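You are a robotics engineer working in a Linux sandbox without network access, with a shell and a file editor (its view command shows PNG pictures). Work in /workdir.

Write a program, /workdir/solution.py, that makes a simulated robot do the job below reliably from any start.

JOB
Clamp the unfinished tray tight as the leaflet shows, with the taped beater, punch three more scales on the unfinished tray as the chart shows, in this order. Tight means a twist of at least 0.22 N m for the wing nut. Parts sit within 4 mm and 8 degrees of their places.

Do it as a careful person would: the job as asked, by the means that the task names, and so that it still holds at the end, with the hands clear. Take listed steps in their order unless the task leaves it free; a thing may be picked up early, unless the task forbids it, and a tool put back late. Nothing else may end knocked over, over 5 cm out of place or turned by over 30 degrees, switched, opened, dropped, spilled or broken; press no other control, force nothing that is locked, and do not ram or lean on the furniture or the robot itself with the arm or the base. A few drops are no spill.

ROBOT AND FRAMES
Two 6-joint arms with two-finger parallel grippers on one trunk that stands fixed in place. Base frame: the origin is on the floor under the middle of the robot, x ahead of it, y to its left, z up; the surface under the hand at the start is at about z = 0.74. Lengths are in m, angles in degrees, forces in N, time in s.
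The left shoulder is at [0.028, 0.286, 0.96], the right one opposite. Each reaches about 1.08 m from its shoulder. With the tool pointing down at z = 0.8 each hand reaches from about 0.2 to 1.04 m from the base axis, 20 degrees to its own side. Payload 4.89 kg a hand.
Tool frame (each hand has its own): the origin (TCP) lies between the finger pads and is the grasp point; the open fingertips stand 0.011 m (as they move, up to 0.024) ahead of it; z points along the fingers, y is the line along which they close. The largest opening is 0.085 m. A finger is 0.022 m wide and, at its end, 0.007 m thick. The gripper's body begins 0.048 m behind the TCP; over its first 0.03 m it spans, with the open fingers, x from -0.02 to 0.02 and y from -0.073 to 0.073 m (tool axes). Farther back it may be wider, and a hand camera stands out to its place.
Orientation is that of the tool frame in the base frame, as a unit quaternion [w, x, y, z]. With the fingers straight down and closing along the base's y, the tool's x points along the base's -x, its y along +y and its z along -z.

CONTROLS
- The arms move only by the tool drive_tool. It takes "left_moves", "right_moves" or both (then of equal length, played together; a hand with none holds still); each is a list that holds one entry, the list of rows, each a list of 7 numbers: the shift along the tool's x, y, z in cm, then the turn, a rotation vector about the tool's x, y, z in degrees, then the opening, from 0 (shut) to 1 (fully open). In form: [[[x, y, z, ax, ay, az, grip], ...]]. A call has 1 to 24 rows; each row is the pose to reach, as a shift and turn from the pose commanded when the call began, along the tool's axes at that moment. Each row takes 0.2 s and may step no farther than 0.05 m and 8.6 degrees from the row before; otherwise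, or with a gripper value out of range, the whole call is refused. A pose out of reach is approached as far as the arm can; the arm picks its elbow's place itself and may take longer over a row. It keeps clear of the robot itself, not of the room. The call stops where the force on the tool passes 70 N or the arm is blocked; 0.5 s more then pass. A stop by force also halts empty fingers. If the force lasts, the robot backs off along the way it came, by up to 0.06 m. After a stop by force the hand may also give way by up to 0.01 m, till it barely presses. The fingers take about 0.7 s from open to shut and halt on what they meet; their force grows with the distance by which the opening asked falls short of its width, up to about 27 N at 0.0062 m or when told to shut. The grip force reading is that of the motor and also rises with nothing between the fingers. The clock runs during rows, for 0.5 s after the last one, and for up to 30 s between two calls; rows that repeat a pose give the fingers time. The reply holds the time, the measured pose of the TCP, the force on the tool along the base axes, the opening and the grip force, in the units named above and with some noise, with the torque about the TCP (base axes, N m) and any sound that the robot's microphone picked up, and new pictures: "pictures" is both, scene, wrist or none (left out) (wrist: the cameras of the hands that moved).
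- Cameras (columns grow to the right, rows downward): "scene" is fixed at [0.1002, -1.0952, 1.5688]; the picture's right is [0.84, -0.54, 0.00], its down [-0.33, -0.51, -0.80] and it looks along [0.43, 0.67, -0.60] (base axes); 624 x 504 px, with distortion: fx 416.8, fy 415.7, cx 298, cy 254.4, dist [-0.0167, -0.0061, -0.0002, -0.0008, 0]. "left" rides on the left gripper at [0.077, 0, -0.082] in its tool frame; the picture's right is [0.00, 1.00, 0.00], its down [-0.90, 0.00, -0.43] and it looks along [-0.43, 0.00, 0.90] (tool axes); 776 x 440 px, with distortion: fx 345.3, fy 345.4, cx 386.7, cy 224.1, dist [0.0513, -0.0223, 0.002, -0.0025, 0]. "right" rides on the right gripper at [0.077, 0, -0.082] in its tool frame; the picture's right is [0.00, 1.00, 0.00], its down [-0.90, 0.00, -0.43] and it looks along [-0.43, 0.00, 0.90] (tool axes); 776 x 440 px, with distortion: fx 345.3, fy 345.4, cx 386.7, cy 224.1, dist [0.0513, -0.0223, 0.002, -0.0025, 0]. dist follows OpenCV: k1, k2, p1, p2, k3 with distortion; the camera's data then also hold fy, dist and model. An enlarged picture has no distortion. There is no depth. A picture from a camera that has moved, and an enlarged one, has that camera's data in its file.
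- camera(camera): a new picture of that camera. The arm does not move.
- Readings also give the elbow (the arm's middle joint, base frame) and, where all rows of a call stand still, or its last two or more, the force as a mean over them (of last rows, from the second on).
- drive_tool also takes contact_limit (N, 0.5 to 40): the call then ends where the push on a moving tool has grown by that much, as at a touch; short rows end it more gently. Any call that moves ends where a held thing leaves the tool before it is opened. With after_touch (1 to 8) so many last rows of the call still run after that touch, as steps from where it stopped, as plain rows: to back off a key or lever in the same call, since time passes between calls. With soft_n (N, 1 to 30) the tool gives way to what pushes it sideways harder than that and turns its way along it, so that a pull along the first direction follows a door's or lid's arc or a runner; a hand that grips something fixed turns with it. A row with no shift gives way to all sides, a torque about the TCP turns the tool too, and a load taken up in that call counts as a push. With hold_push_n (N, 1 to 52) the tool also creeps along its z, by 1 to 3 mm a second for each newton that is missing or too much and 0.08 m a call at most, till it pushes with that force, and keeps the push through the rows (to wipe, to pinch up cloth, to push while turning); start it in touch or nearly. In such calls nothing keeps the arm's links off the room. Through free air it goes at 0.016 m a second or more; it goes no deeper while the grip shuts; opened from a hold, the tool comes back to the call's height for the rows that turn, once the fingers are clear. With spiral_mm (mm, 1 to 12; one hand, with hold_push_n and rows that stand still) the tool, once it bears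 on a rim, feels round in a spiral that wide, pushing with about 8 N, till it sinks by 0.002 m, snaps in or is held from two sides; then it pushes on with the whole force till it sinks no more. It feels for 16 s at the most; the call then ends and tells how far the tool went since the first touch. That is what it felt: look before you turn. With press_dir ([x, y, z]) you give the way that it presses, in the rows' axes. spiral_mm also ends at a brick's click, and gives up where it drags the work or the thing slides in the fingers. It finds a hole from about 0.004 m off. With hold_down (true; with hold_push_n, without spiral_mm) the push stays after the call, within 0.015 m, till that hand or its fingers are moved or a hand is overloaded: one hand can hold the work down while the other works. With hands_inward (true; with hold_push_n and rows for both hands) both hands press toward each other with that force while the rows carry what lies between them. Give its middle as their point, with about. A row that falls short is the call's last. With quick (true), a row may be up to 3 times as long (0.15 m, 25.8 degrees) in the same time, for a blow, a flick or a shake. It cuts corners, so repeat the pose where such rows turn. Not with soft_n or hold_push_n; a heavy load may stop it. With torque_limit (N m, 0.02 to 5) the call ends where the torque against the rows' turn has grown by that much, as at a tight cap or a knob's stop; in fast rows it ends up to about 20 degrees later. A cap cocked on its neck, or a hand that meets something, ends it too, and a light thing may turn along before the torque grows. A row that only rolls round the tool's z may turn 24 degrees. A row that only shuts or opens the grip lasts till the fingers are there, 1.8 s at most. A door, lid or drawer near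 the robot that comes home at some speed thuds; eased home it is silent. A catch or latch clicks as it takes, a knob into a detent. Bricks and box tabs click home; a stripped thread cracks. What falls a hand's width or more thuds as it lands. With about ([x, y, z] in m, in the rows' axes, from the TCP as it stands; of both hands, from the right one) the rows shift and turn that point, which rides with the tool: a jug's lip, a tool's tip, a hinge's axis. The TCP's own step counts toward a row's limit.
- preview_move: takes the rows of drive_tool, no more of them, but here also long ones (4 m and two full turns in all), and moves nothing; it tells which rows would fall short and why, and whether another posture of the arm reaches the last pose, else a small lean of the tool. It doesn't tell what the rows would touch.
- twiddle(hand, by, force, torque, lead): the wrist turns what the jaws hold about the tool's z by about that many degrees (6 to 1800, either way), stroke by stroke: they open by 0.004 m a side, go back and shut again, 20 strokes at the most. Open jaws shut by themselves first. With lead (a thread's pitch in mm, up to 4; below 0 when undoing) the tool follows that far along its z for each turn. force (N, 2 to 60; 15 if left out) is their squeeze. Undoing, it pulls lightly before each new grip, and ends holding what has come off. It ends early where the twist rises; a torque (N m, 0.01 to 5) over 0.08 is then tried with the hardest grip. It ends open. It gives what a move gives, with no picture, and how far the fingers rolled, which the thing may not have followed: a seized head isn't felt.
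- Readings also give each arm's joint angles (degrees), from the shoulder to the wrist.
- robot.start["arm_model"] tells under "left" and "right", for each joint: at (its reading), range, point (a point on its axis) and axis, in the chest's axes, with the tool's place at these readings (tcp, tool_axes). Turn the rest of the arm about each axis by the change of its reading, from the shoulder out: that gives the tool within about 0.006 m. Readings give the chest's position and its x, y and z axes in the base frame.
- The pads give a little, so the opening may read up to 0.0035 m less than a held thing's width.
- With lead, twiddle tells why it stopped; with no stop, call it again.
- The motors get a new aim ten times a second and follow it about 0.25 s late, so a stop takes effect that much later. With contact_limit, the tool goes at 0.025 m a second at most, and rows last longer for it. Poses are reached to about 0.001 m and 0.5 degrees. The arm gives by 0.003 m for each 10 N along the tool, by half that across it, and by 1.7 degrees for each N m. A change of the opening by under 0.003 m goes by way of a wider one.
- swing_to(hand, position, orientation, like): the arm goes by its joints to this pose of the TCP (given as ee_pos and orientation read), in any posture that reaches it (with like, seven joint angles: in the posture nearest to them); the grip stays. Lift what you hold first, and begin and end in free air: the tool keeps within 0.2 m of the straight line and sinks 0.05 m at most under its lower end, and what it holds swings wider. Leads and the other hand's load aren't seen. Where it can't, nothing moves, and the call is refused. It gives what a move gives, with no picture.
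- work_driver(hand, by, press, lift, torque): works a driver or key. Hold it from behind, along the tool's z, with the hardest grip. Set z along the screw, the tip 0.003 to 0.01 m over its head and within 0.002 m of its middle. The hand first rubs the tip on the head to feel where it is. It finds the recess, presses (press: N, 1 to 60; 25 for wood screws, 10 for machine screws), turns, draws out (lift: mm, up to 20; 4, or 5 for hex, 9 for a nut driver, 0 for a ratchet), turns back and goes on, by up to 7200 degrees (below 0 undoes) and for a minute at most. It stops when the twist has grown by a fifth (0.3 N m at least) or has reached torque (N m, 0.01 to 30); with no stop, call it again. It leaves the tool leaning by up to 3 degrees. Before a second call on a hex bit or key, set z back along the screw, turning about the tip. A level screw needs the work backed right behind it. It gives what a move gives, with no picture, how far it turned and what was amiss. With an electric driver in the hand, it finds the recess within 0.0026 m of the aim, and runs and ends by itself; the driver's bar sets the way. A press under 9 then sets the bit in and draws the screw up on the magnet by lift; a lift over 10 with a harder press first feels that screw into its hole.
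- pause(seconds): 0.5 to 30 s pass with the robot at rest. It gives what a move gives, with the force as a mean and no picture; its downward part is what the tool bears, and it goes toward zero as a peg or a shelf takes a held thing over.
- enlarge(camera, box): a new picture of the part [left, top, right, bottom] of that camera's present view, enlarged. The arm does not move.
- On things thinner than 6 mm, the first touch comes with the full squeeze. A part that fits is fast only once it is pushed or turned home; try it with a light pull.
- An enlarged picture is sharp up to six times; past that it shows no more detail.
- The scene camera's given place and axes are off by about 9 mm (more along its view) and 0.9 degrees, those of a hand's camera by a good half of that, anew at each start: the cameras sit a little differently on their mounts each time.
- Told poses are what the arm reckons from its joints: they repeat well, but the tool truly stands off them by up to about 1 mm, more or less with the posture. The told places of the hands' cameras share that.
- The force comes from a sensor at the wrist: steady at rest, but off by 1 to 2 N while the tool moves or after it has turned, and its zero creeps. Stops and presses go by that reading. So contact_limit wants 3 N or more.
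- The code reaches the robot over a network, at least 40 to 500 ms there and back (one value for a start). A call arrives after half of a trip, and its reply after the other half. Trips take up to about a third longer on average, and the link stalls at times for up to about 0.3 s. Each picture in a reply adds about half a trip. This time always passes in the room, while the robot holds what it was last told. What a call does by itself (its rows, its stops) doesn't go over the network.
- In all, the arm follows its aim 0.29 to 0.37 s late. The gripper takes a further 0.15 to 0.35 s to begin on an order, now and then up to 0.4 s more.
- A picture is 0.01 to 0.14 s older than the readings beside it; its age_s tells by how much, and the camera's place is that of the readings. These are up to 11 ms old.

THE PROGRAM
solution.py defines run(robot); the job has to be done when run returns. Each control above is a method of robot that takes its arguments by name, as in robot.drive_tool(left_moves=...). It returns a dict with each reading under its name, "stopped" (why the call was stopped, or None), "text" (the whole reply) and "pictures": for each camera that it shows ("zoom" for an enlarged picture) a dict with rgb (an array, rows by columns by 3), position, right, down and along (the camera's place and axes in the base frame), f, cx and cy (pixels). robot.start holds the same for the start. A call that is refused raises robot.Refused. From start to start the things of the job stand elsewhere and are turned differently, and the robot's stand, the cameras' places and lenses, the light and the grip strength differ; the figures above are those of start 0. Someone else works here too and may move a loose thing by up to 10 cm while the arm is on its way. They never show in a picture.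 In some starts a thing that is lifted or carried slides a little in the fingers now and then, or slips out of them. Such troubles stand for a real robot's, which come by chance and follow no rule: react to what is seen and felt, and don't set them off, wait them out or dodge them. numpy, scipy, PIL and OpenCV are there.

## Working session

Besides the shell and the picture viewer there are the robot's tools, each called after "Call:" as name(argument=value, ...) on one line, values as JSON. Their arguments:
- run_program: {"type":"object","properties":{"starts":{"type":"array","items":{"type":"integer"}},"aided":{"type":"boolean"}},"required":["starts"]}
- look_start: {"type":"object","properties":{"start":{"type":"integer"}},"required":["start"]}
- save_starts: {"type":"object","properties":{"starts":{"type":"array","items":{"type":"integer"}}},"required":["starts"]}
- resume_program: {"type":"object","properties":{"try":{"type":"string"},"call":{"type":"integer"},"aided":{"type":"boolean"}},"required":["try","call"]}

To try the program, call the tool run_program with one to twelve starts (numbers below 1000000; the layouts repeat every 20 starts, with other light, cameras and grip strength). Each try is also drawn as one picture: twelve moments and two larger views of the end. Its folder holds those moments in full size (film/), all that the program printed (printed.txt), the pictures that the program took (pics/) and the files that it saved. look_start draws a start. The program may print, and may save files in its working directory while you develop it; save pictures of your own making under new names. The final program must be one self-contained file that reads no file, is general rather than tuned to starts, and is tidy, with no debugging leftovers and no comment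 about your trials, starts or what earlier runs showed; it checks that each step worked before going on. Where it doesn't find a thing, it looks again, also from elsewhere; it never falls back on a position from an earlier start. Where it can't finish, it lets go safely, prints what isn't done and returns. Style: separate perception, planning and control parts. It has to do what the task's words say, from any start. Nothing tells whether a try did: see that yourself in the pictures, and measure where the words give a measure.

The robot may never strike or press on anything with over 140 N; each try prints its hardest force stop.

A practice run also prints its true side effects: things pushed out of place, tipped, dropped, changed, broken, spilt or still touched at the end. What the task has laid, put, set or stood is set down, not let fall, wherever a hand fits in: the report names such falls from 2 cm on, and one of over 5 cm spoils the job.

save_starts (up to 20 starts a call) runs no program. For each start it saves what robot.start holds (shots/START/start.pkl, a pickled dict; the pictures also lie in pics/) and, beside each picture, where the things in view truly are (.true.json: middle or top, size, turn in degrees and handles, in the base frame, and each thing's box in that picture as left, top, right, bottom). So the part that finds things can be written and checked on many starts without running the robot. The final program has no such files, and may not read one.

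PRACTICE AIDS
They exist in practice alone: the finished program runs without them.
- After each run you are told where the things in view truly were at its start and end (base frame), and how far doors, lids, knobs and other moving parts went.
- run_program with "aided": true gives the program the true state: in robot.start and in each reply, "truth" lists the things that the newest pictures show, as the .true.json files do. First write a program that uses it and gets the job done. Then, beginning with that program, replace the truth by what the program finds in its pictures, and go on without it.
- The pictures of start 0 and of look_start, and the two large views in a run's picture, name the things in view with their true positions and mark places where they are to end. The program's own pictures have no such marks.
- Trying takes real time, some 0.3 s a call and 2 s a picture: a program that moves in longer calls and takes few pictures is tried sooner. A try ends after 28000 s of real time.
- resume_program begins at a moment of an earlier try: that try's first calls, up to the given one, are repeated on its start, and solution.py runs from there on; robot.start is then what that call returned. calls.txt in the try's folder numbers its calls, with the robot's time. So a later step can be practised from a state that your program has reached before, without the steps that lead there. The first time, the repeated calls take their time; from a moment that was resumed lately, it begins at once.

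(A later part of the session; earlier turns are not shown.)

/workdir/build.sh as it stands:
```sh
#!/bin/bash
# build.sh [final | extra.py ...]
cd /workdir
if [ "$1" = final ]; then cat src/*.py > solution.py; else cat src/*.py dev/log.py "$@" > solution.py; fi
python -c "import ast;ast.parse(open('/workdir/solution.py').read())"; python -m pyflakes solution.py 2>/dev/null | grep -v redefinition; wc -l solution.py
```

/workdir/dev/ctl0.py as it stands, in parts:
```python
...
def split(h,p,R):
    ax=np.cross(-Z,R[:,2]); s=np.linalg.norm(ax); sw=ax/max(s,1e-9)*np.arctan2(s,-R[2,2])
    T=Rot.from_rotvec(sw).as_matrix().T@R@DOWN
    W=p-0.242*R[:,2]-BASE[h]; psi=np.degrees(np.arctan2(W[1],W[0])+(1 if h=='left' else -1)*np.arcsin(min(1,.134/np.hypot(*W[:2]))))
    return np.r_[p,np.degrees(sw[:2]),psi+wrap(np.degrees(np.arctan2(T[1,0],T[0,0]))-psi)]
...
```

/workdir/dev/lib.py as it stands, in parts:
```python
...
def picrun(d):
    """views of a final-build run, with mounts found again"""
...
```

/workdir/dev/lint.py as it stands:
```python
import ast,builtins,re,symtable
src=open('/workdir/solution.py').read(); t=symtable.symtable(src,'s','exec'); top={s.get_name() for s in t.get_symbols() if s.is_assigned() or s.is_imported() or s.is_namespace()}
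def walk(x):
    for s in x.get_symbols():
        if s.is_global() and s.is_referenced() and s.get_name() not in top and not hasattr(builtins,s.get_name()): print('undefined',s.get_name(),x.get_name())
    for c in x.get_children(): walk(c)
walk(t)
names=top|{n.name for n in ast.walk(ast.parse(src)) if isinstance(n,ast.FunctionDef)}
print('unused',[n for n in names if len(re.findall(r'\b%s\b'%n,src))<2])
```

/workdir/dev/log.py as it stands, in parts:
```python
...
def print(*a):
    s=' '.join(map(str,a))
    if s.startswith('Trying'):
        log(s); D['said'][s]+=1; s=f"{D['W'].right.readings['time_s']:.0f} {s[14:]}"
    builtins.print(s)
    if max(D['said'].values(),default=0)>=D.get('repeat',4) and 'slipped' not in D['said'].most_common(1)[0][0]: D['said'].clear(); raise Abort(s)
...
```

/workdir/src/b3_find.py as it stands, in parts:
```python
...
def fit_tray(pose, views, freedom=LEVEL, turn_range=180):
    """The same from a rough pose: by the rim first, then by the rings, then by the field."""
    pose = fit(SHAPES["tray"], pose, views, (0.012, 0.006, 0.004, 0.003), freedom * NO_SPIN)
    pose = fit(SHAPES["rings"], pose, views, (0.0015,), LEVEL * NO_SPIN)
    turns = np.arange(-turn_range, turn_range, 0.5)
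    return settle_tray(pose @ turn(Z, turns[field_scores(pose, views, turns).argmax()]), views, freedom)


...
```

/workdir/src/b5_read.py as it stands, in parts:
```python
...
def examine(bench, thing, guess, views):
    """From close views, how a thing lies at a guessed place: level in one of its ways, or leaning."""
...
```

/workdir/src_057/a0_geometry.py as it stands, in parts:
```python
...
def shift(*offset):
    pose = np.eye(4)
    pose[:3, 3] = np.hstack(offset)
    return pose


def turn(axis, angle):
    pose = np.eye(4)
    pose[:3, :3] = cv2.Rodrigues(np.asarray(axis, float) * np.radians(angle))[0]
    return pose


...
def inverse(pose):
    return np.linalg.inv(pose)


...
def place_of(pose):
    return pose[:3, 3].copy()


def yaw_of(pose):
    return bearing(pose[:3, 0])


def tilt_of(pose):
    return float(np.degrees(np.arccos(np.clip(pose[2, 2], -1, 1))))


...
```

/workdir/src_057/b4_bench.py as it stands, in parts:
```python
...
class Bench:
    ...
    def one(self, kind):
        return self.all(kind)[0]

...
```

```bash
cd /workdir && sed -n 1,175p src/b5_read.py; cat dev/t74.py; ls dev | tail -30
```

```text
# ---- Reading the bench ----------------------------------------------------------------

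COUNTS = {"tray": 1, "pad": 1, "beater": 1, "strap": 2, "nut": 2}
COARSE, FINE = (0.012, 0.006, 0.003), (0.0015, 0.001)


def candidates(bench, thing, views, region):
    """Where in this region a thing may lie: on the table, on the board, or on a round thing."""
    if thing.kind in SMALL:
        return small_candidates(bench, thing, views, region)
    if thing.kind == "beater":
        return [entry for entry in [find_beater(bench, thing, views, region)] if entry[0] > 0.3]
    feet = ring(0.06, 0, 6)[:, :2]
    region = region[0] - max(BULKS[thing.kind]), region[1] + max(BULKS[thing.kind])

    def ground(xy):
        return np.max([bench.ground(xy + foot, (thing,)) for foot in feet], 0)

    found = find(thing.kind, views, region, ground, lambda points: bench.vacant(points, (thing,)))
    if thing.kind == "tray":
        found += [entry for entry in [find_leaning_tray(views, region)] if tilt_of(entry[1]) > 5]
    return [entry for entry in ranked(found) if entry[0] > 0.12]


def read_bench(views):
    """The bench as the survey shows it. A thing that does not show is marked as lost."""
    boards, punches = find("board", views), find("standing punch", views)
    if not boards or not punches or boards[0][0] < 0.35:
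        return None
    board, grid = boards[0][1], Grid(*BENCH, 0.005)
    top, hidden = map_table(views, grid)
    bench = Bench(shift(place_of(board)) @ turn(Z, wrap(yaw_of(board), 180)), grid, top)
    block = shift(punches[0][1][:2, 3], TABLE) @ turn(Z, yaw_of(bench.board))
    bench.block = fit(SHAPES["block"], block, best_views(views, "block", block), (0.005, 0.003, *FINE))
    bench.things.append(Thing("punch", raised(bench.block, HOLE_FLOOR)))
    for kind, count in COUNTS.items():
        if kind == "strap":
            bench.note_tall_things(hidden)
        least = 0.15 if kind == "tray" else 0.3
        poses = [pose for score, pose in find(kind, views, vacant=bench.vacant) if score > least]
        for k in range(count):
            thing = Thing(kind, poses[k] if k < len(poses) else board)
            thing.lost = k >= len(poses)
            if kind in ("tray", "beater"):
                nearest = best_views(views, kind, thing.pose, 3)
                thing.pose = ranked(refit(kind, pose, nearest) for pose in lookalikes(kind, thing.pose))[0][1]
            bench.things.append(thing)
    return bench


def locate_studs(studs, sightings, mount, far=0.47):
    """The studs' places, and the mount turned about a far point so that the near views agree too."""
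    terms, offsets = [], []
    for k, (stud, views) in enumerate(zip(studs, sightings)):
        for view in views:
            seen = fit(SHAPES["stud"], stud, [view], (0.003, 0.0015, 0.0008), np.array([0.003, 0.003, 0, 0, 0, 0]))
            terms.append(np.c_[np.eye(2, 4, 2 * k), view.tool[:2, :2]])
            offsets.append((seen - stud)[:2, 3])
    *errors, bias = np.linalg.lstsq(np.vstack(terms), np.hstack(offsets), rcond=None)[0].reshape(3, 2)
    nudge = np.cross(Z, bias @ CAMERA[:2, :3]) / (far - sightings[0][0].depth(place_of(studs[0])))
    return ([shift(error, 0) @ stud for error, stud in zip(errors, studs)],
            mount @ screw(np.r_[far * Z, nudge]) @ shift(-far * Z))


def sleeve_shows(pose, view):
    """How clearly the sleeve of a punch that stands in its hole shows there, however it leans."""
    facing = shift(place_of(pose)) @ turn(Z, bearing(place_of(view.pose) - place_of(pose)))
    sleeve = moved(facing, box((0.006,), (-0.003, 0, 0.003), (0.044, 0.052, 0.060)))
    return float(sample(view.colour("orange"), view.project(sleeve + ring(0.001, 0, 6)[:, None])).mean(1).max())


def refit(kind, pose, views, freedom=LEVEL):
    """A thing's exact pose near the believed one, and how well it fits there."""
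    if kind == "tray":
        return fit_tray(pose, views, freedom)
    if is_standing(kind, pose):
        return min(sleeve_shows(pose, view) for view in views), pose
    pose = fit(SHAPES[kind], pose, views, COARSE + FINE, freedom * NO_SPIN if kind in ROUND else freedom)
    if kind == "beater":
        weight = max(view.shows(moved(pose, TAPE)) for view in views) ** 2 / 2
        scores = likeness(SHAPES["tape"], pose, views), contrast(SHAPES[kind], pose, views)
        return np.dot(scores, (weight, 1 - weight)), pose
    return likeness(SHAPES[kind], pose, views), pose


def lookalikes(kind, pose):
    """This pose and those that its colours hardly tell from it: the beater turned or rolled about its tape."""
    if kind != "beater":
        return [pose]
    flat = pose @ shift(TAPE.mean(0)) @ turn(X, -90 * is_on_edge(kind, pose))
    return [flat @ turn(Z, yaw) @ turn(X, roll) @ shift(-TAPE.mean(0)) for roll in (0, 90) for yaw in (0, 180)]


def landmark(kind, pose):
    """The point by which a thing is looked for."""
    return middle_of("tape" if kind == "beater" else kind, pose)


def find_tape(bench, views, region):
    """The place in this region at which the most of a blue patch shows in all the views."""
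    places = np.vstack([Grid(*region, 0.006).points(TABLE + height) for height in np.arange(0.015, 0.2, 0.008)])
    hits, seen = 0.0, 0.5
    for view in views:
        pixels, width = view.project(places), 0.02 / view.pixel_size(places.mean((0, 1)))
        hits = hits + np.sqrt(sample(blur(view.colour("blue") * view.clear, width), pixels))
        seen = seen + sample(view.clear, pixels) / 2 + 0.5
    places = places.reshape(-1, 3)
    return places[((hits / seen).ravel() * (bench.gaps(places, bench.all("beater")) > 0)).argmax()]


def find_beater(bench, beater, views, region):
    """How the beater lies or leans with its tape in this region: (score, pose)."""
    tape, freedom, place = SHAPES["tape"], FREE * NO_ROLL, shift(find_tape(bench, views, region))
    pivots = [place @ turn(Z, yaw) for yaw in range(0, 180, 20)]
    poses = [fit(tape, pivot @ shift(-TAPE.mean(0)), views, (0.02, *COARSE), freedom, pivot) for pivot in pivots]
    score, pose = ranked((likeness(tape, one, views), one) for one in poses)[0]
    if score < 0.15:
        return 0.0, pose
    for _ in range(2):
        score, pose = ranked(refit("beater", one, views, freedom) for one in lookalikes("beater", pose))[0]
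    level = refit("beater", at_rest(bench, beater, pose), views)
    return level if level[0] > score - 0.03 else (score, pose)


def recheck(bench, thing, view):
    """The same from a hand close over it. One that leans far sees too flatly to measure anew."""
    kind, pose = thing.kind, thing.pose
    if kind == "tray":
        return 1.6 * settle_tray(pose, [view])[0], pose
    if lies_loose(kind, pose):
        views = masked_views(bench, thing, [view], bench.over_tray(thing.middle()))
        poses = [fit(SHAPES[kind], pose, views, reaches) for reaches in (SHARP, COARSE + FINE)]
        score, seen = ranked(zip(np.add(crispness(kind, poses, views), (0.04, 0)), poses))[0]
    else:
        score, seen = refit(kind, pose, [view])
    return score, pose if tilt_of(view.pose) < 125 and is_near(seen, pose, 0.005, 10) else seen


def examine(bench, thing, guess, views):
    """From close views, how a thing lies at a guessed place: level in one of its ways, or leaning."""
    kind, middle, size = thing.kind, landmark(thing.kind, guess), max(BULKS[thing.kind]) + 0.04
    if not views:
        return 0.0, guess
    if is_standing(kind, guess):
        return refit(kind, guess, views)
    if kind in SMALL:
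        return locate_small(bench, thing, middle, views)
    if kind == "beater":
        return find_beater(bench, thing, views, (middle - 0.1, middle + 0.1))
    starts = [guess] + [pose for _, pose in candidates(bench, thing, views, (middle - 0.04, middle + 0.04))[:1]]
    level = ranked(refit(kind, start, views) for start in starts)[0]
    leaning = refit(kind, fit(SHAPES[kind], level[1], views, (size / 5, size / 8), FREE), views, FREE)
    rise = middle_of(kind, leaning[1])[2] - middle_of(kind, level[1])[2]
    is_off_level = abs(rise) > 0.002 or tilt_of(leaning[1]) > 2.5
    return leaning if leaning[0] > level[0] + 0.03 and is_off_level else level


def is_found(bench, kind, score, pose):
    """Whether this score tells that the thing is there. A stud that passes through a strap hides some of it."""
    on_stud = kind == "strap" and min(level_gap(place_of(pose), place_of(stud)) for stud in bench.studs) < 0.004
    return score >= SURE[kind] - 0.08 * on_stud


def refit_held(kind, pose, view):
    """A held thing's pose. It can slide along the pads and turn between them; a wide one also sags."""
    if kind == "beater":
        return locate_beater(pose, view)
    if kind == "punch":
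        score, seen = locate_held_punch(pose, view)
        return pose @ shift(Z * place_of(inverse(pose) @ seen)) if score > 0.3 else None
    shape = SHAPES[kind]
    sag = np.array([0, 0, 0, 0.05 * (kind == "pad"), 0, 0])
    poses = [fit(shape, pose, [view], FINE, np.array([0.001, 0.001, 0, 0, 0, 0])),
             fit(shape, pose, [view], COARSE + FINE, BETWEEN_PADS + sag, view.tool)]
    if kind in SMALL:
from lib import *
from multiprocessing import Pool
def job(a):
    d,ns=a; b,V=picrun(d); tr=b.one('tray'); o=[d]
    if ns is None:
        ns=sorted(int(os.path.basename(f).split('_')[0]) for f in glob.glob(f'/workdir/runs/{d}/pics/*_zoom.json'))[-2:]; tr.pose=b.board@shift(0,0,.044)@turn(Z,-90)
    vs=[V(n) for n in ns]; s0,T=fit_tray(tr.pose,vs); c=place_of(T); o.append(f'level {s0:.2f} rim {likeness(SHAPES["tray"],T,vs):.2f}')
    e=lambda p,t:f'{(1000*place_of(inverse(t)@p)).round(1)} t{tilt_of(inverse(t)@p):.1f} y{yaw_of(inverse(t)@p):.1f}'
    for ax,l in((X,25),(Y,-35),(X-Y,9)):
        M=shift(c+.05*Z)@turn(unit(ax),l)@shift(-c); W=[]
        for v in vs: w=copy.copy(v); w.pose=M@v.pose; w.tool=M@v.tool; W.append(w)
        F=candidates(b,tr,W,(c-.21,c+.21))
        if not F: o.append('none'); continue
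        s,p=examine(b,tr,F[0][1],W[:2]); o.append(f'{[round(f[0],2) for f in F]} {e(F[0][1],M@T)} -> {s:.2f} {e(p,M@T)}')
    return '\n'.join(o)
with Pool(2) as P:
    for o in P.imap(job,[('057_start321',(98,100,102))]+[(f'057_start{s}',None) for s in(314,316,318,319,323)]): print(o,flush=True)
t6.py
t60.py
t61.py
t62.py
t63.py
t64.py
t65.py
t66.py
t7.py
t70.py
t71.py
t72.py
t73.py
t74.py
t8.py
t9.py
t_cal.py
th.py
truths.py
v1.py
wd.py
x1.py
x2.py
x3.py
x4.py
x5.py
x6.py
x7.py
x8.py
x9.py
```

```bash
cd /workdir && cat src/b3_find.py; grep -n "candidates(" src/*.py; grep -n "examine(" src/*.py
```

```text
# ---- Finding things -------------------------------------------------------------------

NO_ROLL, NO_SPIN = np.array([1, 1, 1, 0, 1, 1]), np.array([1, 1, 1, 1, 1, 0])


def ranked(fits):
    """These pairs of a score and a pose, the best first."""
    return sorted(fits, key=lambda entry: -entry[0])


def colour_map(views, colour, points):
    """The mean of a colour at the grid's points, over the views that show each."""
    total, count = 0.0, 0.0
    for view in views:
        pixels = view.project(points)
        clear = sample(view.clear, pixels)
        total, count = total + clear * sample(view.colour(colour), pixels), count + clear
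    return total / np.maximum(count, 1)


def outline_kernel(solids, cell):
    """A filter that answers to colour just inside the solids' outline from above, and none outside."""
    half = int(max(np.abs(corners[:, :2]).max() for corners in solids) / cell) + 6
    body = np.zeros((2 * half + 1,) * 2, np.float32)
    for corners in solids:
        fill_hull(body, corners[:, :2] / cell + half, 1)
    disc = cv2.getStructuringElement(cv2.MORPH_ELLIPSE, (7, 7))
    inner, outer = body - cv2.erode(body, disc), cv2.dilate(body, disc) - body
    return inner / inner.sum() - outer / outer.sum()


def guesses(kind, views, region, ground, vacant):
    """Rough poses, each way that the thing can lie, at which its main colour has the right outline."""
    grid, shape = Grid(*region, 0.002), SHAPES[kind]
    colour, heights = shape.solids[0][1], ground(grid.xy)
    for rest in RESTS.get(kind, [UPRIGHT]):
        solids = [moved(rest, corners) for corners, cue in shape.solids if cue == colour]
        middle = np.vstack(solids).mean(0)
        evidence = colour_map(views, colour, grid.points(heights + middle[2]))
        size = np.linalg.norm(np.vstack(solids) - middle, axis=1).max()
        yaws = [0] if kind in ROUND else np.arange(0, 180, 0.35 / size)
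        answers = np.array([cv2.filter2D(evidence, -1, outline_kernel(
            [moved(turn(Z, yaw), corners - middle) for corners in solids], grid.cell),
            borderType=cv2.BORDER_CONSTANT) for yaw in yaws])
        peaks = answers.max(0)
        peaks[peaks > 0.06] *= vacant(grid.points(heights + middle[2])[peaks > 0.06])
        enough = max(0.061, 0.4 * peaks.max())
        for _ in range(8):
            _, peak, _, (column, row) = cv2.minMaxLoc(peaks)
            if peak < enough:
                break
            cv2.circle(peaks, (column, row), 14, 0, -1)
            yaw = yaws[answers[:, row, column].argmax()]
            place = shift(grid.xy[row, column], heights[row, column])
            yield [place @ turn(Z, yaw + extra) @ shift(-middle[:2], 0) @ rest
                   for extra in ([0] if kind in ROUND else range(0, 360, 45))]


def best_views(views, kind, pose, count=6):
    """The views that show the most of a thing, the most steeply."""
    points = moved(pose, np.vstack([corners for corners, _ in SHAPES[kind].solids]))
    merits = [view.shows(points) * unit(place_of(view.pose) - place_of(pose))[2] for view in views]
    return [views[k] for k in np.argsort(merits)[::-1][:count] if merits[k] >= 0.5 * max(merits)]


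def flat_ground(xy):
    return np.full(xy.shape[:-1], TABLE)


def find(kind, views, region=BENCH, ground=flat_ground, vacant=lambda points: True):
    """All places where such a thing may rest level on the ground: (likeness, pose), the best first."""
    shape, found = SHAPES[kind], []
    for poses in guesses(kind, views, region, ground, vacant):
        chosen = best_views(views, kind, poses[0])
        fitted = [fit(shape, pose, chosen[:3], (0.012, 0.006, 0.003)) for pose in poses]
        found += [(likeness(shape, pose, chosen), pose) for pose in fitted]
    kept = []
    for score, pose in ranked(found):
        if all(level_gap(middle_of(kind, pose), middle_of(kind, other)) > 0.024 for _, other in kept):
            kept.append((score, pose))
    return kept


def middle_of(kind, pose):
    corners = np.vstack([corners for corners, _ in SHAPES[kind].solids])
    return moved(pose, (corners.min(0) + corners.max(0)) / 2)


def line_map(view, point):
    """Thin bright lines, such as the chased ones near this point, from 0 to 1."""
    width = max(0.0005 / view.pixel_size(point), 0.8)
    level = np.log(view.rgb.mean(2) + 25)
    return np.clip(25 * (blur(level, width) - blur(level, 2.2 * width)), 0, 1) * view.clear


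def field_scores(pose, views, turns):
    """How well the field of scales lies on bright lines, with the tray turned by each of these angles."""
    points = np.array([moved(pose @ turn(Z, angle), np.vstack(FIELD)) for angle in turns])
    hits, seen = 0.0, 30.0
    for view in views:
        pixels = view.project(points)
        hits = hits + sample(line_map(view, place_of(pose)), pixels).sum(1)
        seen = seen + sample(view.clear, pixels).sum(1)
    return hits / seen


def settle_tray(pose, views, freedom=LEVEL):
    """From a pose that is nearly right: how clearly the field of scales fits, and the pose where it does."""
    pose = fit(SHAPES["chasing"], pose, views, (0.0015, 0.001), freedom)
    score, *beside = field_scores(pose, views, (0, -3, -2, 2, 3))
    return float((score - np.mean(beside)) / (np.mean(beside) + 0.15)), pose


def fit_tray(pose, views, freedom=LEVEL, turn_range=180):
    """The same from a rough pose: by the rim first, then by the rings, then by the field."""
    pose = fit(SHAPES["tray"], pose, views, (0.012, 0.006, 0.004, 0.003), freedom * NO_SPIN)
    pose = fit(SHAPES["rings"], pose, views, (0.0015,), LEVEL * NO_SPIN)
    turns = np.arange(-turn_range, turn_range, 0.5)
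    return settle_tray(pose @ turn(Z, turns[field_scores(pose, views, turns).argmax()]), views, freedom)


def find_leaning_tray(views, region):
    """The tray's best pose in this region, at any height and lean, by its brass rim: (likeness, pose)."""
    shape, grid, peaks, brass = SHAPES["tray"], Grid(*region, 0.01), [], 0.0
    places = np.array([grid.points(TABLE + height) for height in np.arange(0, 0.3, grid.cell)])
    for view in views:
        spread = blur(view.colour("brass") * view.clear, 0.008 / view.pixel_size(places.mean((0, 1, 2))))
        brass = brass + sample(np.minimum(spread, 0.2), view.project(np.vstack(places))).reshape(places.shape[:3])
    for lean, axis in itertools.product((12, 24, 36), heading(np.arange(0.0, 360, 20))):
        rim = np.round(moved(turn(axis, lean), ring(TRAY_RADIUS, TRAY_TOP)) / grid.cell).astype(int)
        votes = sum(np.roll(brass, -cells, (2, 1, 0)) for cells in rim)
        peaks.append((votes.max(), shift(places.reshape(-1, 3)[votes.argmax()]) @ turn(axis, lean)))
    reaches = 0.03, 0.02, 0.012, 0.006, 0.003
    poses = [fit(shape, pose, views, reaches, FREE * NO_SPIN) for _, pose in ranked(peaks)[:6]]
    return ranked((likeness(shape, pose, views), pose) for pose in poses)[0]


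def map_table(views, grid):
    """Where the table top is, and where something that is not wood hides it in every view."""
    wood, seen = np.zeros((2, *grid.xy.shape[:2]), bool)
    for view in views:
        pixels = view.project(grid.points(TABLE))
        clear = sample(view.clear, pixels) > 0.99
        wood |= clear & (sample(blur(view.colour("wood"), 1.5), pixels) > 0.6)
        seen |= clear
    mostly = blur(colour_map(views, "wood", grid.points(TABLE)), 1.0) > 0.7
    mostly = cv2.morphologyEx(mostly.astype(np.uint8), cv2.MORPH_OPEN, np.ones((5, 5)))
    outline = max(cv2.findContours(mostly, cv2.RETR_EXTERNAL, cv2.CHAIN_APPROX_SIMPLE)[0], key=cv2.contourArea)
    top = cv2.rectangle(np.zeros(wood.shape, np.uint8), cv2.boundingRect(outline), 1, -1)
    return top > 0, seen & ~wood


src/b3_small.py:94:def small_candidates(bench, thing, views, region):
src/b5_read.py:7:def candidates(bench, thing, views, region):
src/b5_read.py:10:        return small_candidates(bench, thing, views, region)
src/b5_read.py:150:    starts = [guess] + [pose for _, pose in candidates(bench, thing, views, (middle - 0.04, middle + 0.04))[:1]]
src/d1_skills.py:124:            found = candidates(self.bench, thing, views, (place - reach, place + reach)) if views else []
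src/b5_read.py:139:def examine(bench, thing, guess, views):
src/d1_skills.py:114:        score, pose = examine(self.bench, thing, guess, views)
```

```bash
cd /workdir && sed -n 85,175p src/d1_skills.py; cat dev/lib.py | head -80
```

```text
        if not is_near(way[-2], goal, 0.001, 1):
            hand.move(goal, step=0.025)

    def park(self, hand):
        if not is_near(hand.pose, REST[hand.side], 0.02, 5):
            self.travel(hand, REST[hand.side])

    def look_round(self, hand, point, distance, radius, count):
        """Views of a place from so many sides, as far as the hand gets there and nothing is in the way."""
        if hand.load:
            raise Trouble(f"the {hand.side} hand is not empty")
        views, balls = [], hand_balls(FULL_OPENING)
        hand.opening = FULL_OPENING
        for yaw in (-70, 10, 90, 160, -140):
            for pose in viewpoints(point, distance, yaw) if len(views) < count else ():
                if (self.bench.sees(place_of(pose @ CAMERA), point)
                        and room_at(self.bench, hand.arm, pose, balls, sink=0.015) > TRAVEL_ROOM
                        and self.route(hand, pose)):
                    self.travel(hand, pose)
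                    views.append(hand.view(point, radius))
                    break
        return views

    def inspect(self, hand, thing, guess):
        """Look closely whether a thing lies about here, and take in its exact pose if so."""
        size, count = max(BULKS[thing.kind]), 2 if thing.kind in ROUND or is_standing(thing.kind, guess) else 3
        point = landmark(thing.kind, guess)
        radius = size + 0.025 + level_gap(point, middle_of(thing.kind, guess))
        views = self.look_round(hand, point, 0.24 + size, radius, count)
        score, pose = examine(self.bench, thing, guess, views)
        thing.lost = not is_found(self.bench, thing.kind, score, pose)
        if not thing.lost:
            thing.pose = pose

    def search(self, hand, thing):
        """Find a thing that is not where it was: near that place first, then all over the table."""
        tried = []
        for place, reach in search_places(self.bench, thing):
            views = self.look_round(hand, place, 0.2 + reach, 1.2 * reach, 3)
            found = candidates(self.bench, thing, views, (place - reach, place + reach)) if views else []
            for _, pose in found[:3]:
                if not any(is_near(pose, other, 0.015, 180) for other in tried):
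                    tried.append(pose)
                    self.inspect(hand, thing, pose)
                if not thing.lost:
                    return
        raise DeadEnd(f"the {thing.kind} is nowhere to be seen")

    def confirm(self, hand, thing):
        """Look from where the hand is that a thing lies as believed, and take in its exact pose."""
        view = hand.view(thing.middle(), max(BULKS[thing.kind]) + 0.025)
        score, pose = recheck(self.bench, thing, view)
        if score < LIKELY:
            thing.lost = True
            raise Trouble(f"the {thing.kind} is no longer where it was")
        thing.pose = pose

    def seize(self, hand, thing, grasp):
        """Go to a thing, see that it is still there, and shut the fingers on it."""
        if hand.load:
            raise Trouble(f"the {hand.side} hand is not empty")
        planned, straight = thing.pose @ grasp.pose, lies_low(thing.kind, thing.pose)
        thing.failed_grasps.append(planned)
        hand.opening = max(grasp.opening, 0.05) if thing.kind == "strap" and not grasp.cost else grasp.opening
        self.travel(hand, backed(planned, hover(thing), straight))
        if not straight or (hand.looks_down and grasp.cost < LOOSE):
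            self.confirm(hand, thing)
        goal = thing.pose @ grasp.pose
        if not is_near(planned, goal, 0.014 if thing.kind == "beater" else 0.006, 10):
            thing.failed_grasps.clear()
            raise Trouble(f"the {thing.kind} lies otherwise than planned for")
        hand.opening = grasp.opening
        hand.move(backed(goal, 0.025, straight), step=0.02)
        if hand.touch(goal, 8.0, 0.004) and not is_near(hand.pose, goal, 0.003, 5):
            thing.lost = True
            raise Trouble(f"the fingers met something on their way to the {thing.kind}")
        hand.grip(0)
        if not self.has_hold(hand, thing, grasp):
            thing.lost = True
            hand.grip(grasp.opening)
            raise Trouble(f"the fingers did not close on the {thing.kind} as they should")
        thing.failed_grasps.clear()
        hand.take_load(thing, inverse(hand.pose) @ thing.pose)

    def has_hold(self, hand, thing, grasp):
        """Whether the shut fingers are as far apart as they should be and, on the beater, at the right place."""
        if thing.kind == "beater" and grasp.cost < MAKESHIFT:
            seen = locate_beater(thing.pose, hand.view())
            if seen is None or not is_near(seen, thing.pose, 0.01, 8):
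                return False
        return max(0.0012, grasp.width - grasp.give) < hand.width < grasp.width + 0.005
import glob,pickle,time,sys,os
import numpy as np
np.set_printoptions(precision=4,suppress=True,linewidth=170)
for _f in sorted(glob.glob('/workdir/src/*.py')): exec(compile(open(_f).read(),_f,'exec'))
S37=[20,21,22,23,26,29,30,31,32,33,35,38]
def raw37(s): return pickle.load(open(f'/workdir/runs/037_start{s}/o.pkl','rb'))
def load37(s):
    d=raw37(s); m=pickle.load(open(f'/workdir/runs/037_start{s}/mount.pkl','rb'))
    return {n:View(p,p['tool'][:3,3],p['width'],m['left' if n in('l0','l1') else 'right']) for n,p in d.items() if n!='truth'},d
def u8(a,lo=0,hi=255):
    a=np.clip((np.asarray(a,float)-lo)/(hi-lo)*255,0,255).astype(np.uint8); return np.ascontiguousarray(np.dstack([a]*3) if a.ndim==2 else a)
def mont(ims,cols,name='a',W=1600,labels=None):
    w=W//cols; h=int(max(i.shape[0]/i.shape[1] for i in ims)*w); out=[]
    for k,i in enumerate(ims):
        i=cv2.resize(u8(i),(w,int(w*i.shape[0]/i.shape[1])),interpolation=cv2.INTER_AREA if i.shape[1]>w else cv2.INTER_LINEAR); o=np.zeros((h,w,3),np.uint8); o[:len(i)]=i[:h]
        if labels: cv2.putText(o,str(labels[k]),(3,14),0,.45,(0,255,0),1)
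        out.append(o)
    while len(out)%cols: out.append(out[0]*0)
    cv2.imwrite(f'/workdir/view/{name}.png',np.vstack([np.hstack(out[i:i+cols]) for i in range(0,len(out),cols)])[...,::-1])
def dots(im,px,c=(0,255,0),r=1):
    for p in np.reshape(px,(-1,2)):
        if abs(p).max()<5000: cv2.circle(im,(int(p[0]*16),int(p[1]*16)),int(r*16),c,-1,cv2.LINE_AA,4)
    return im
def load37(s):
    d=raw37(s); m=pickle.load(open(f'/workdir/runs/037_start{s}/mount.pkl','rb'))
    V={n:View(p,p['tool'][:3,3],p['width'],m['left' if n in('l0','l1') else 'right']) for n,p in d.items() if n!='truth'}
    w=wood_tint([V[f'r{i}'] for i in range(8)]); wl=wood_tint([V['l0'],V['l1']])
    for n,v in V.items(): v.wood=wl if n in('l0','l1') else w
    return V,d
def tpose(t): return shift(t['centre'][:2],t['foot_top_z'][0])@turn(Z,t['yaw'])
def draw(v,shape,pose,im=None,c=(0,255,0),r=1,crop=None):
    im=u8(v.rgb*(.6+.4*v.clear[...,None])) if im is None else im; P=[]
    for cue,p,n in shape.outline(pose,v): P.append(v.project(moved(pose,p))); dots(im,P[-1],c,r)
    if crop and P:
        P=np.vstack(P); m=(P.min(0)+P.max(0))/2; h=int(np.ptp(P,axis=0).max()*crop); im=cv2.getRectSubPix(im,(h,h),tuple(map(float,m)))
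    return im
import json
def true_bench(s):
    th={}
    for c in ['scene','left','right']:
        for t in json.load(open(f'/workdir/shots/{s}/pics/000_{c}.true.json'))['things']: th[(t['name'],str(t.get('centre')))]=t
    T=[t for t in th.values() if t['name'].split()[-1] in BULKS]
    P=[t for t in T if 'punch' in t['name']]
    if not P: return None,None
    P=P[0]['centre']; B=shift(P[0]-.184,P[1]-.16,TABLE); g=Grid(*BENCH,.005); x,y=g.xy[...,0],g.xy[...,1]
    b=Bench(B,g,(x>B[0,3]-.2)&(x<B[0,3]+.58)&(y<B[1,3]+.34)); b.block=shift(P[:2],TABLE); b.things=[Thing(t['name'].split()[-1],tpose(t)) for t in T]
    b.note_tall_things((x>B[0,3]+.58)|((x>B[0,3]+.36)&(abs(y-B[1,3])<.22)))
    return b,pickle.load(open(f'/workdir/shots/{s}/start.pkl','rb'))
def runviews(run,s):
    d=pickle.load(open(f'/workdir/runs/{run:03d}_start{s}/views.pkl','rb')); out={}
    for n,e in d.items():
        p=dict(e['pic']); p['rgb']=cv2.imdecode(p['rgb'],1); v=View(p,*e['args']); v.truth=e['truth']; v.things=e['things']; v.side=e['side']; v.extra=e.get('extra'); out[n]=v
    return out
def vtruth(v,kind,near=None):
    c=[t for t in v.truth if kind in t['name']]; near=place_of(v.tool) if near is None else near
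    return min(c,key=lambda t:np.linalg.norm(t['centre']-near))

def loadpv(f='pv44.pkl'):
    out={}
    for k,d in pickle.load(open('/workdir/dev/'+f,'rb')).items():
        v=View.__new__(View); v.__dict__.update(d); v.rgb=v.rgb.astype(np.float32); out[k]=v
    return out
def survey_views(run,s):
    V=runviews(run,s); sv=list(V.values())[:10]; st=pickle.load(open(f'/workdir/runs/{run:03d}_start{s}/states.pkl','rb'))
    ms={}
    for n,e in pickle.load(open(f'/workdir/runs/{run:03d}_start{s}/views.pkl','rb')).items():
        if e['args'][2] is not None: ms.setdefault(e['side'],e['args'][2:])
    sv=[v for v in sv if v.side in ms]
    for v in sv: v.wood=ms[v.side][1]; v.set_mount(ms[v.side][0])
    return sv,st,V
def state_bench(run,s,name='tighten_nuts'):
    d=dict(pickle.load(open(f'/workdir/runs/{run:03d}_start{s}/states.pkl','rb'))[name]['bench']); b=Bench(d['board'],Grid(*BENCH,.005),d.pop('inland'))
    T=d.pop('things'); b.__dict__.update(d)
    for t in T: b.things.append(Thing(t['kind'],t['pose'])); b.things[-1].home=t['home']
    return b
def arms(s):
    st=pickle.load(open(f'/workdir/shots/{s%20}/start.pkl','rb')); return Arm('left',st),Arm('right',st)

def mkview(e):
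    p=dict(e['pic']); p['rgb']=cv2.imdecode(p['rgb'],1); v=View(p,*e['args']); v.truth=e['truth']; v.side=e['side']; return v
```

```bash
cd /workdir && export OMP_NUM_THREADS=1 && sed -i 's/(middle - 0.04, middle + 0.04))\[:1\]\]/(middle - 0.04, middle + 0.04))[:2]]/' src/b5_read.py && cat > dev/t75.py <<'E'
from lib import *
from multiprocessing import Pool
def job(d):
    b,V=picrun(d); tr=b.one('tray')
    ns=sorted(int(os.path.basename(f).split('_')[0]) for f in glob.glob(f'/workdir/runs/{d}/pics/*_zoom.json'))[-2:]; tr.pose=b.board@shift(0,0,.044)@turn(Z,-90)
    vs=[V(n) for n in ns]; s0,T=fit_tray(tr.pose,vs)
    e=lambda p,t:f'{(1000*place_of(inverse(t)@p)).round(1)} t{tilt_of(inverse(t)@p):.1f} y{yaw_of(inverse(t)@p):.1f}'
    t=time.time(); s,p=examine(b,tr,shift(.004,-.003,0)@T,vs)
    return f'{d} {s0:.2f} -> {s:.2f} {e(p,T)} {time.time()-t:.1f}s'
with Pool(3) as P:
    for o in P.imap(job,[f'057_start{s}' for s in(312,313,314,315,316,317,318,319,320,322,323)]): print(o,flush=True)
E
cd dev && timeout 280 python t75.py
```

```text
057_start312 1.07 -> 1.06 [0.  0.1 0. ] t0.0 y-0.1 1.4s
057_start313 1.14 -> 1.14 [0. 0. 0.] t0.0 y-0.0 1.5s
057_start314 1.14 -> 1.14 [0. 0. 0.] t0.0 y-0.0 1.3s
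057_start315 0.98 -> 1.29 [-0.8 -0.5  2.2] t0.1 y-0.0 1.6s
057_start316 1.06 -> 1.06 [-0.  0.  0.] t0.0 y-0.0 1.2s
057_start317 1.12 -> 1.12 [0. 0. 0.] t0.0 y-0.0 0.8s
057_start318 1.07 -> 1.07 [ 0.  0. -0.] t0.0 y-0.0 1.5s
057_start319 1.11 -> 1.11 [-0.  0.  0.] t0.0 y-0.0 1.2s
057_start320 0.91 -> 1.23 [-0.9 -0.6  2.4] t0.2 y-0.1 0.9s
057_start322 1.20 -> 1.20 [-0.  0.  0.] t0.0 y-0.0 2.0s
057_start323 1.02 -> 1.02 [-0. -0. -0.] t0.0 y0.0 0.9s
```

```bash
cd /workdir && export OMP_NUM_THREADS=1 && ./build.sh final && python dev/lint.py; awk 'length>115' solution.py; grep -n "#" solution.py | head -60; grep -nE "open\(|pickle|truth|imwrite|print\(" solution.py; diff solution.py solution_057.py | wc -l; cd dev && timeout 200 python t74.py
```

```text
2795 solution.py
unused ['run']
21:# ======================================================================================
22:# Geometry
23:# ======================================================================================
124:# ---- The hand -------------------------------------------------------------------------
146:# ---- The things: each has its own frame, with the origin in the middle of its foot -----
185:# ======================================================================================
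186:# Perception
187:# ======================================================================================
326:# ---- How the cameras sit on their mounts ----------------------------------------------
400:# ---- Fitting a shape's outline to pictures --------------------------------------------
558:# ---- What the things look like --------------------------------------------------------
621:# ---- Finding things -------------------------------------------------------------------
773:# ---- Finding a small part that has fallen, however it lies ----------------------------
906:# ---- What is known of the bench -------------------------------------------------------
1080:# ---- Reading the bench ----------------------------------------------------------------
1267:# ---- The tools at work, and their cuts -------------------------------------------------
1294:# The borders by which the held punch is known from either side: (colour, points on it, points beside it).
1405:# ======================================================================================
1406:# Planning
1407:# ======================================================================================
1493:# ---- Routes ---------------------------------------------------------------------------
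1553:# ---- Grasps ---------------------------------------------------------------------------
1558:# Pinches as (point, closing axis, width): those to work with, and makeshift ones to lay a thing aside.
1850:# ======================================================================================
1851:# Control
1852:# ======================================================================================
1974:# ---- Looking and carrying --------------------------------------------------------------
2325:# ---- Clamping the tray -----------------------------------------------------------------
2515:# ---- Punching the scales ---------------------------------------------------------------
2757:# ---- The job ---------------------------------------------------------------------------
2320:                print(f"Trying again: {trouble}.")
2419:                print(f"Taking the tray off again: {dead_end}.")
2497:                print(f"The wing nuts are tight, at {twists[-2]:.2f} and {twists[-1]:.2f} N m.")
2790:                print(f"Going on, though {flaw}.")
2792:        print(f"Giving up: {trouble}.")
2795:        print(f"Not done: {', '.join(undone)}." if undone else "The tray is clamped and three scales are punched.")
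32
057_start321
level 0.93 rim 0.13
[0.42] [ 2.   1.7 -3.5] t1.8 y92.2 -> 0.58 [ 2.6  1.5 -5.7] t3.5 y1.1
[0.42] [ 2.   1.7 -3.6] t1.8 y95.2 -> 0.59 [ 3.   1.7 -6.4] t3.9 y1.3
[0.42] [ 2.   1.7 -3.5] t1.8 y94.7 -> 0.60 [ 3.   1.7 -6.4] t3.9 y1.4
057_start314
level 1.14 rim 0.07
[0.46, 0.15] [ 0.   1.8 -3.4] t2.0 y92.0 -> 1.28 [-0.5 -0.2  1.4] t0.2 y-0.1
[0.46] [-0.1  1.8 -3.5] t2.0 y83.2 -> 1.28 [-0.5 -0.2  1.4] t0.2 y-0.1
[0.46] [-0.   1.8 -3.4] t1.9 y89.8 -> 1.28 [-0.5 -0.2  1.4] t0.2 y-0.1
057_start316
level 1.06 rim 0.01
[0.35, 0.14] [-0.1  2.4 -4.8] t2.2 y90.5 -> 1.10 [-0.4 -0.1  1. ] t0.2 y-0.1
[0.35] [-0.1  2.4 -4.8] t2.2 y94.9 -> 1.10 [-0.4 -0.1  1. ] t0.2 y-0.1
[0.35] [-0.1  2.4 -4.8] t2.2 y92.6 -> 1.10 [-0.4 -0.1  1. ] t0.2 y-0.1
057_start318
level 1.07 rim 0.02
[0.4, 0.13] [-0.2  1.8 -4.2] t2.0 y85.0 -> 1.25 [-0.6 -0.4  1.7] t0.1 y-0.1
[0.4] [-0.2  1.7 -4.2] t2.0 y91.9 -> 1.24 [-0.6 -0.4  1.7] t0.1 y-0.1
[0.4] [-0.1  1.7 -4.1] t2.0 y89.9 -> 1.24 [-0.6 -0.4  1.7] t0.1 y-0.1
057_start319
level 1.11 rim 0.10
[0.45, 0.16, 0.12] [-0.3  1.8 -2.7] t1.8 y85.2 -> 1.27 [-0.6 -0.3  1.6] t0.1 y-0.1
[0.46] [-0.3  1.8 -2.7] t1.8 y91.9 -> 1.27 [-0.6 -0.3  1.6] t0.1 y-0.1
[0.45] [-0.1  1.8 -2.6] t1.9 y90.0 -> 1.27 [-0.6 -0.3  1.6] t0.1 y-0.1
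057_start323
level 1.02 rim 0.07
[0.44, 0.15] [-0.2  1.7 -3.1] t2.0 y89.3 -> 1.28 [-0.7 -0.2  1.7] t0.2 y-0.2
[0.44] [-0.2  1.7 -3.1] t2.0 y89.3 -> 1.28 [-0.7 -0.2  1.7] t0.2 y-0.2
[0.44] [-0.2  1.7 -3.1] t2.0 y91.4 -> 1.28 [-0.7 -0.2  1.7] t0.2 y-0.2
```

```bash
cd /workdir && cp solution.py solution_058.py && cp -r src src_058
```

```text
(no output)
```

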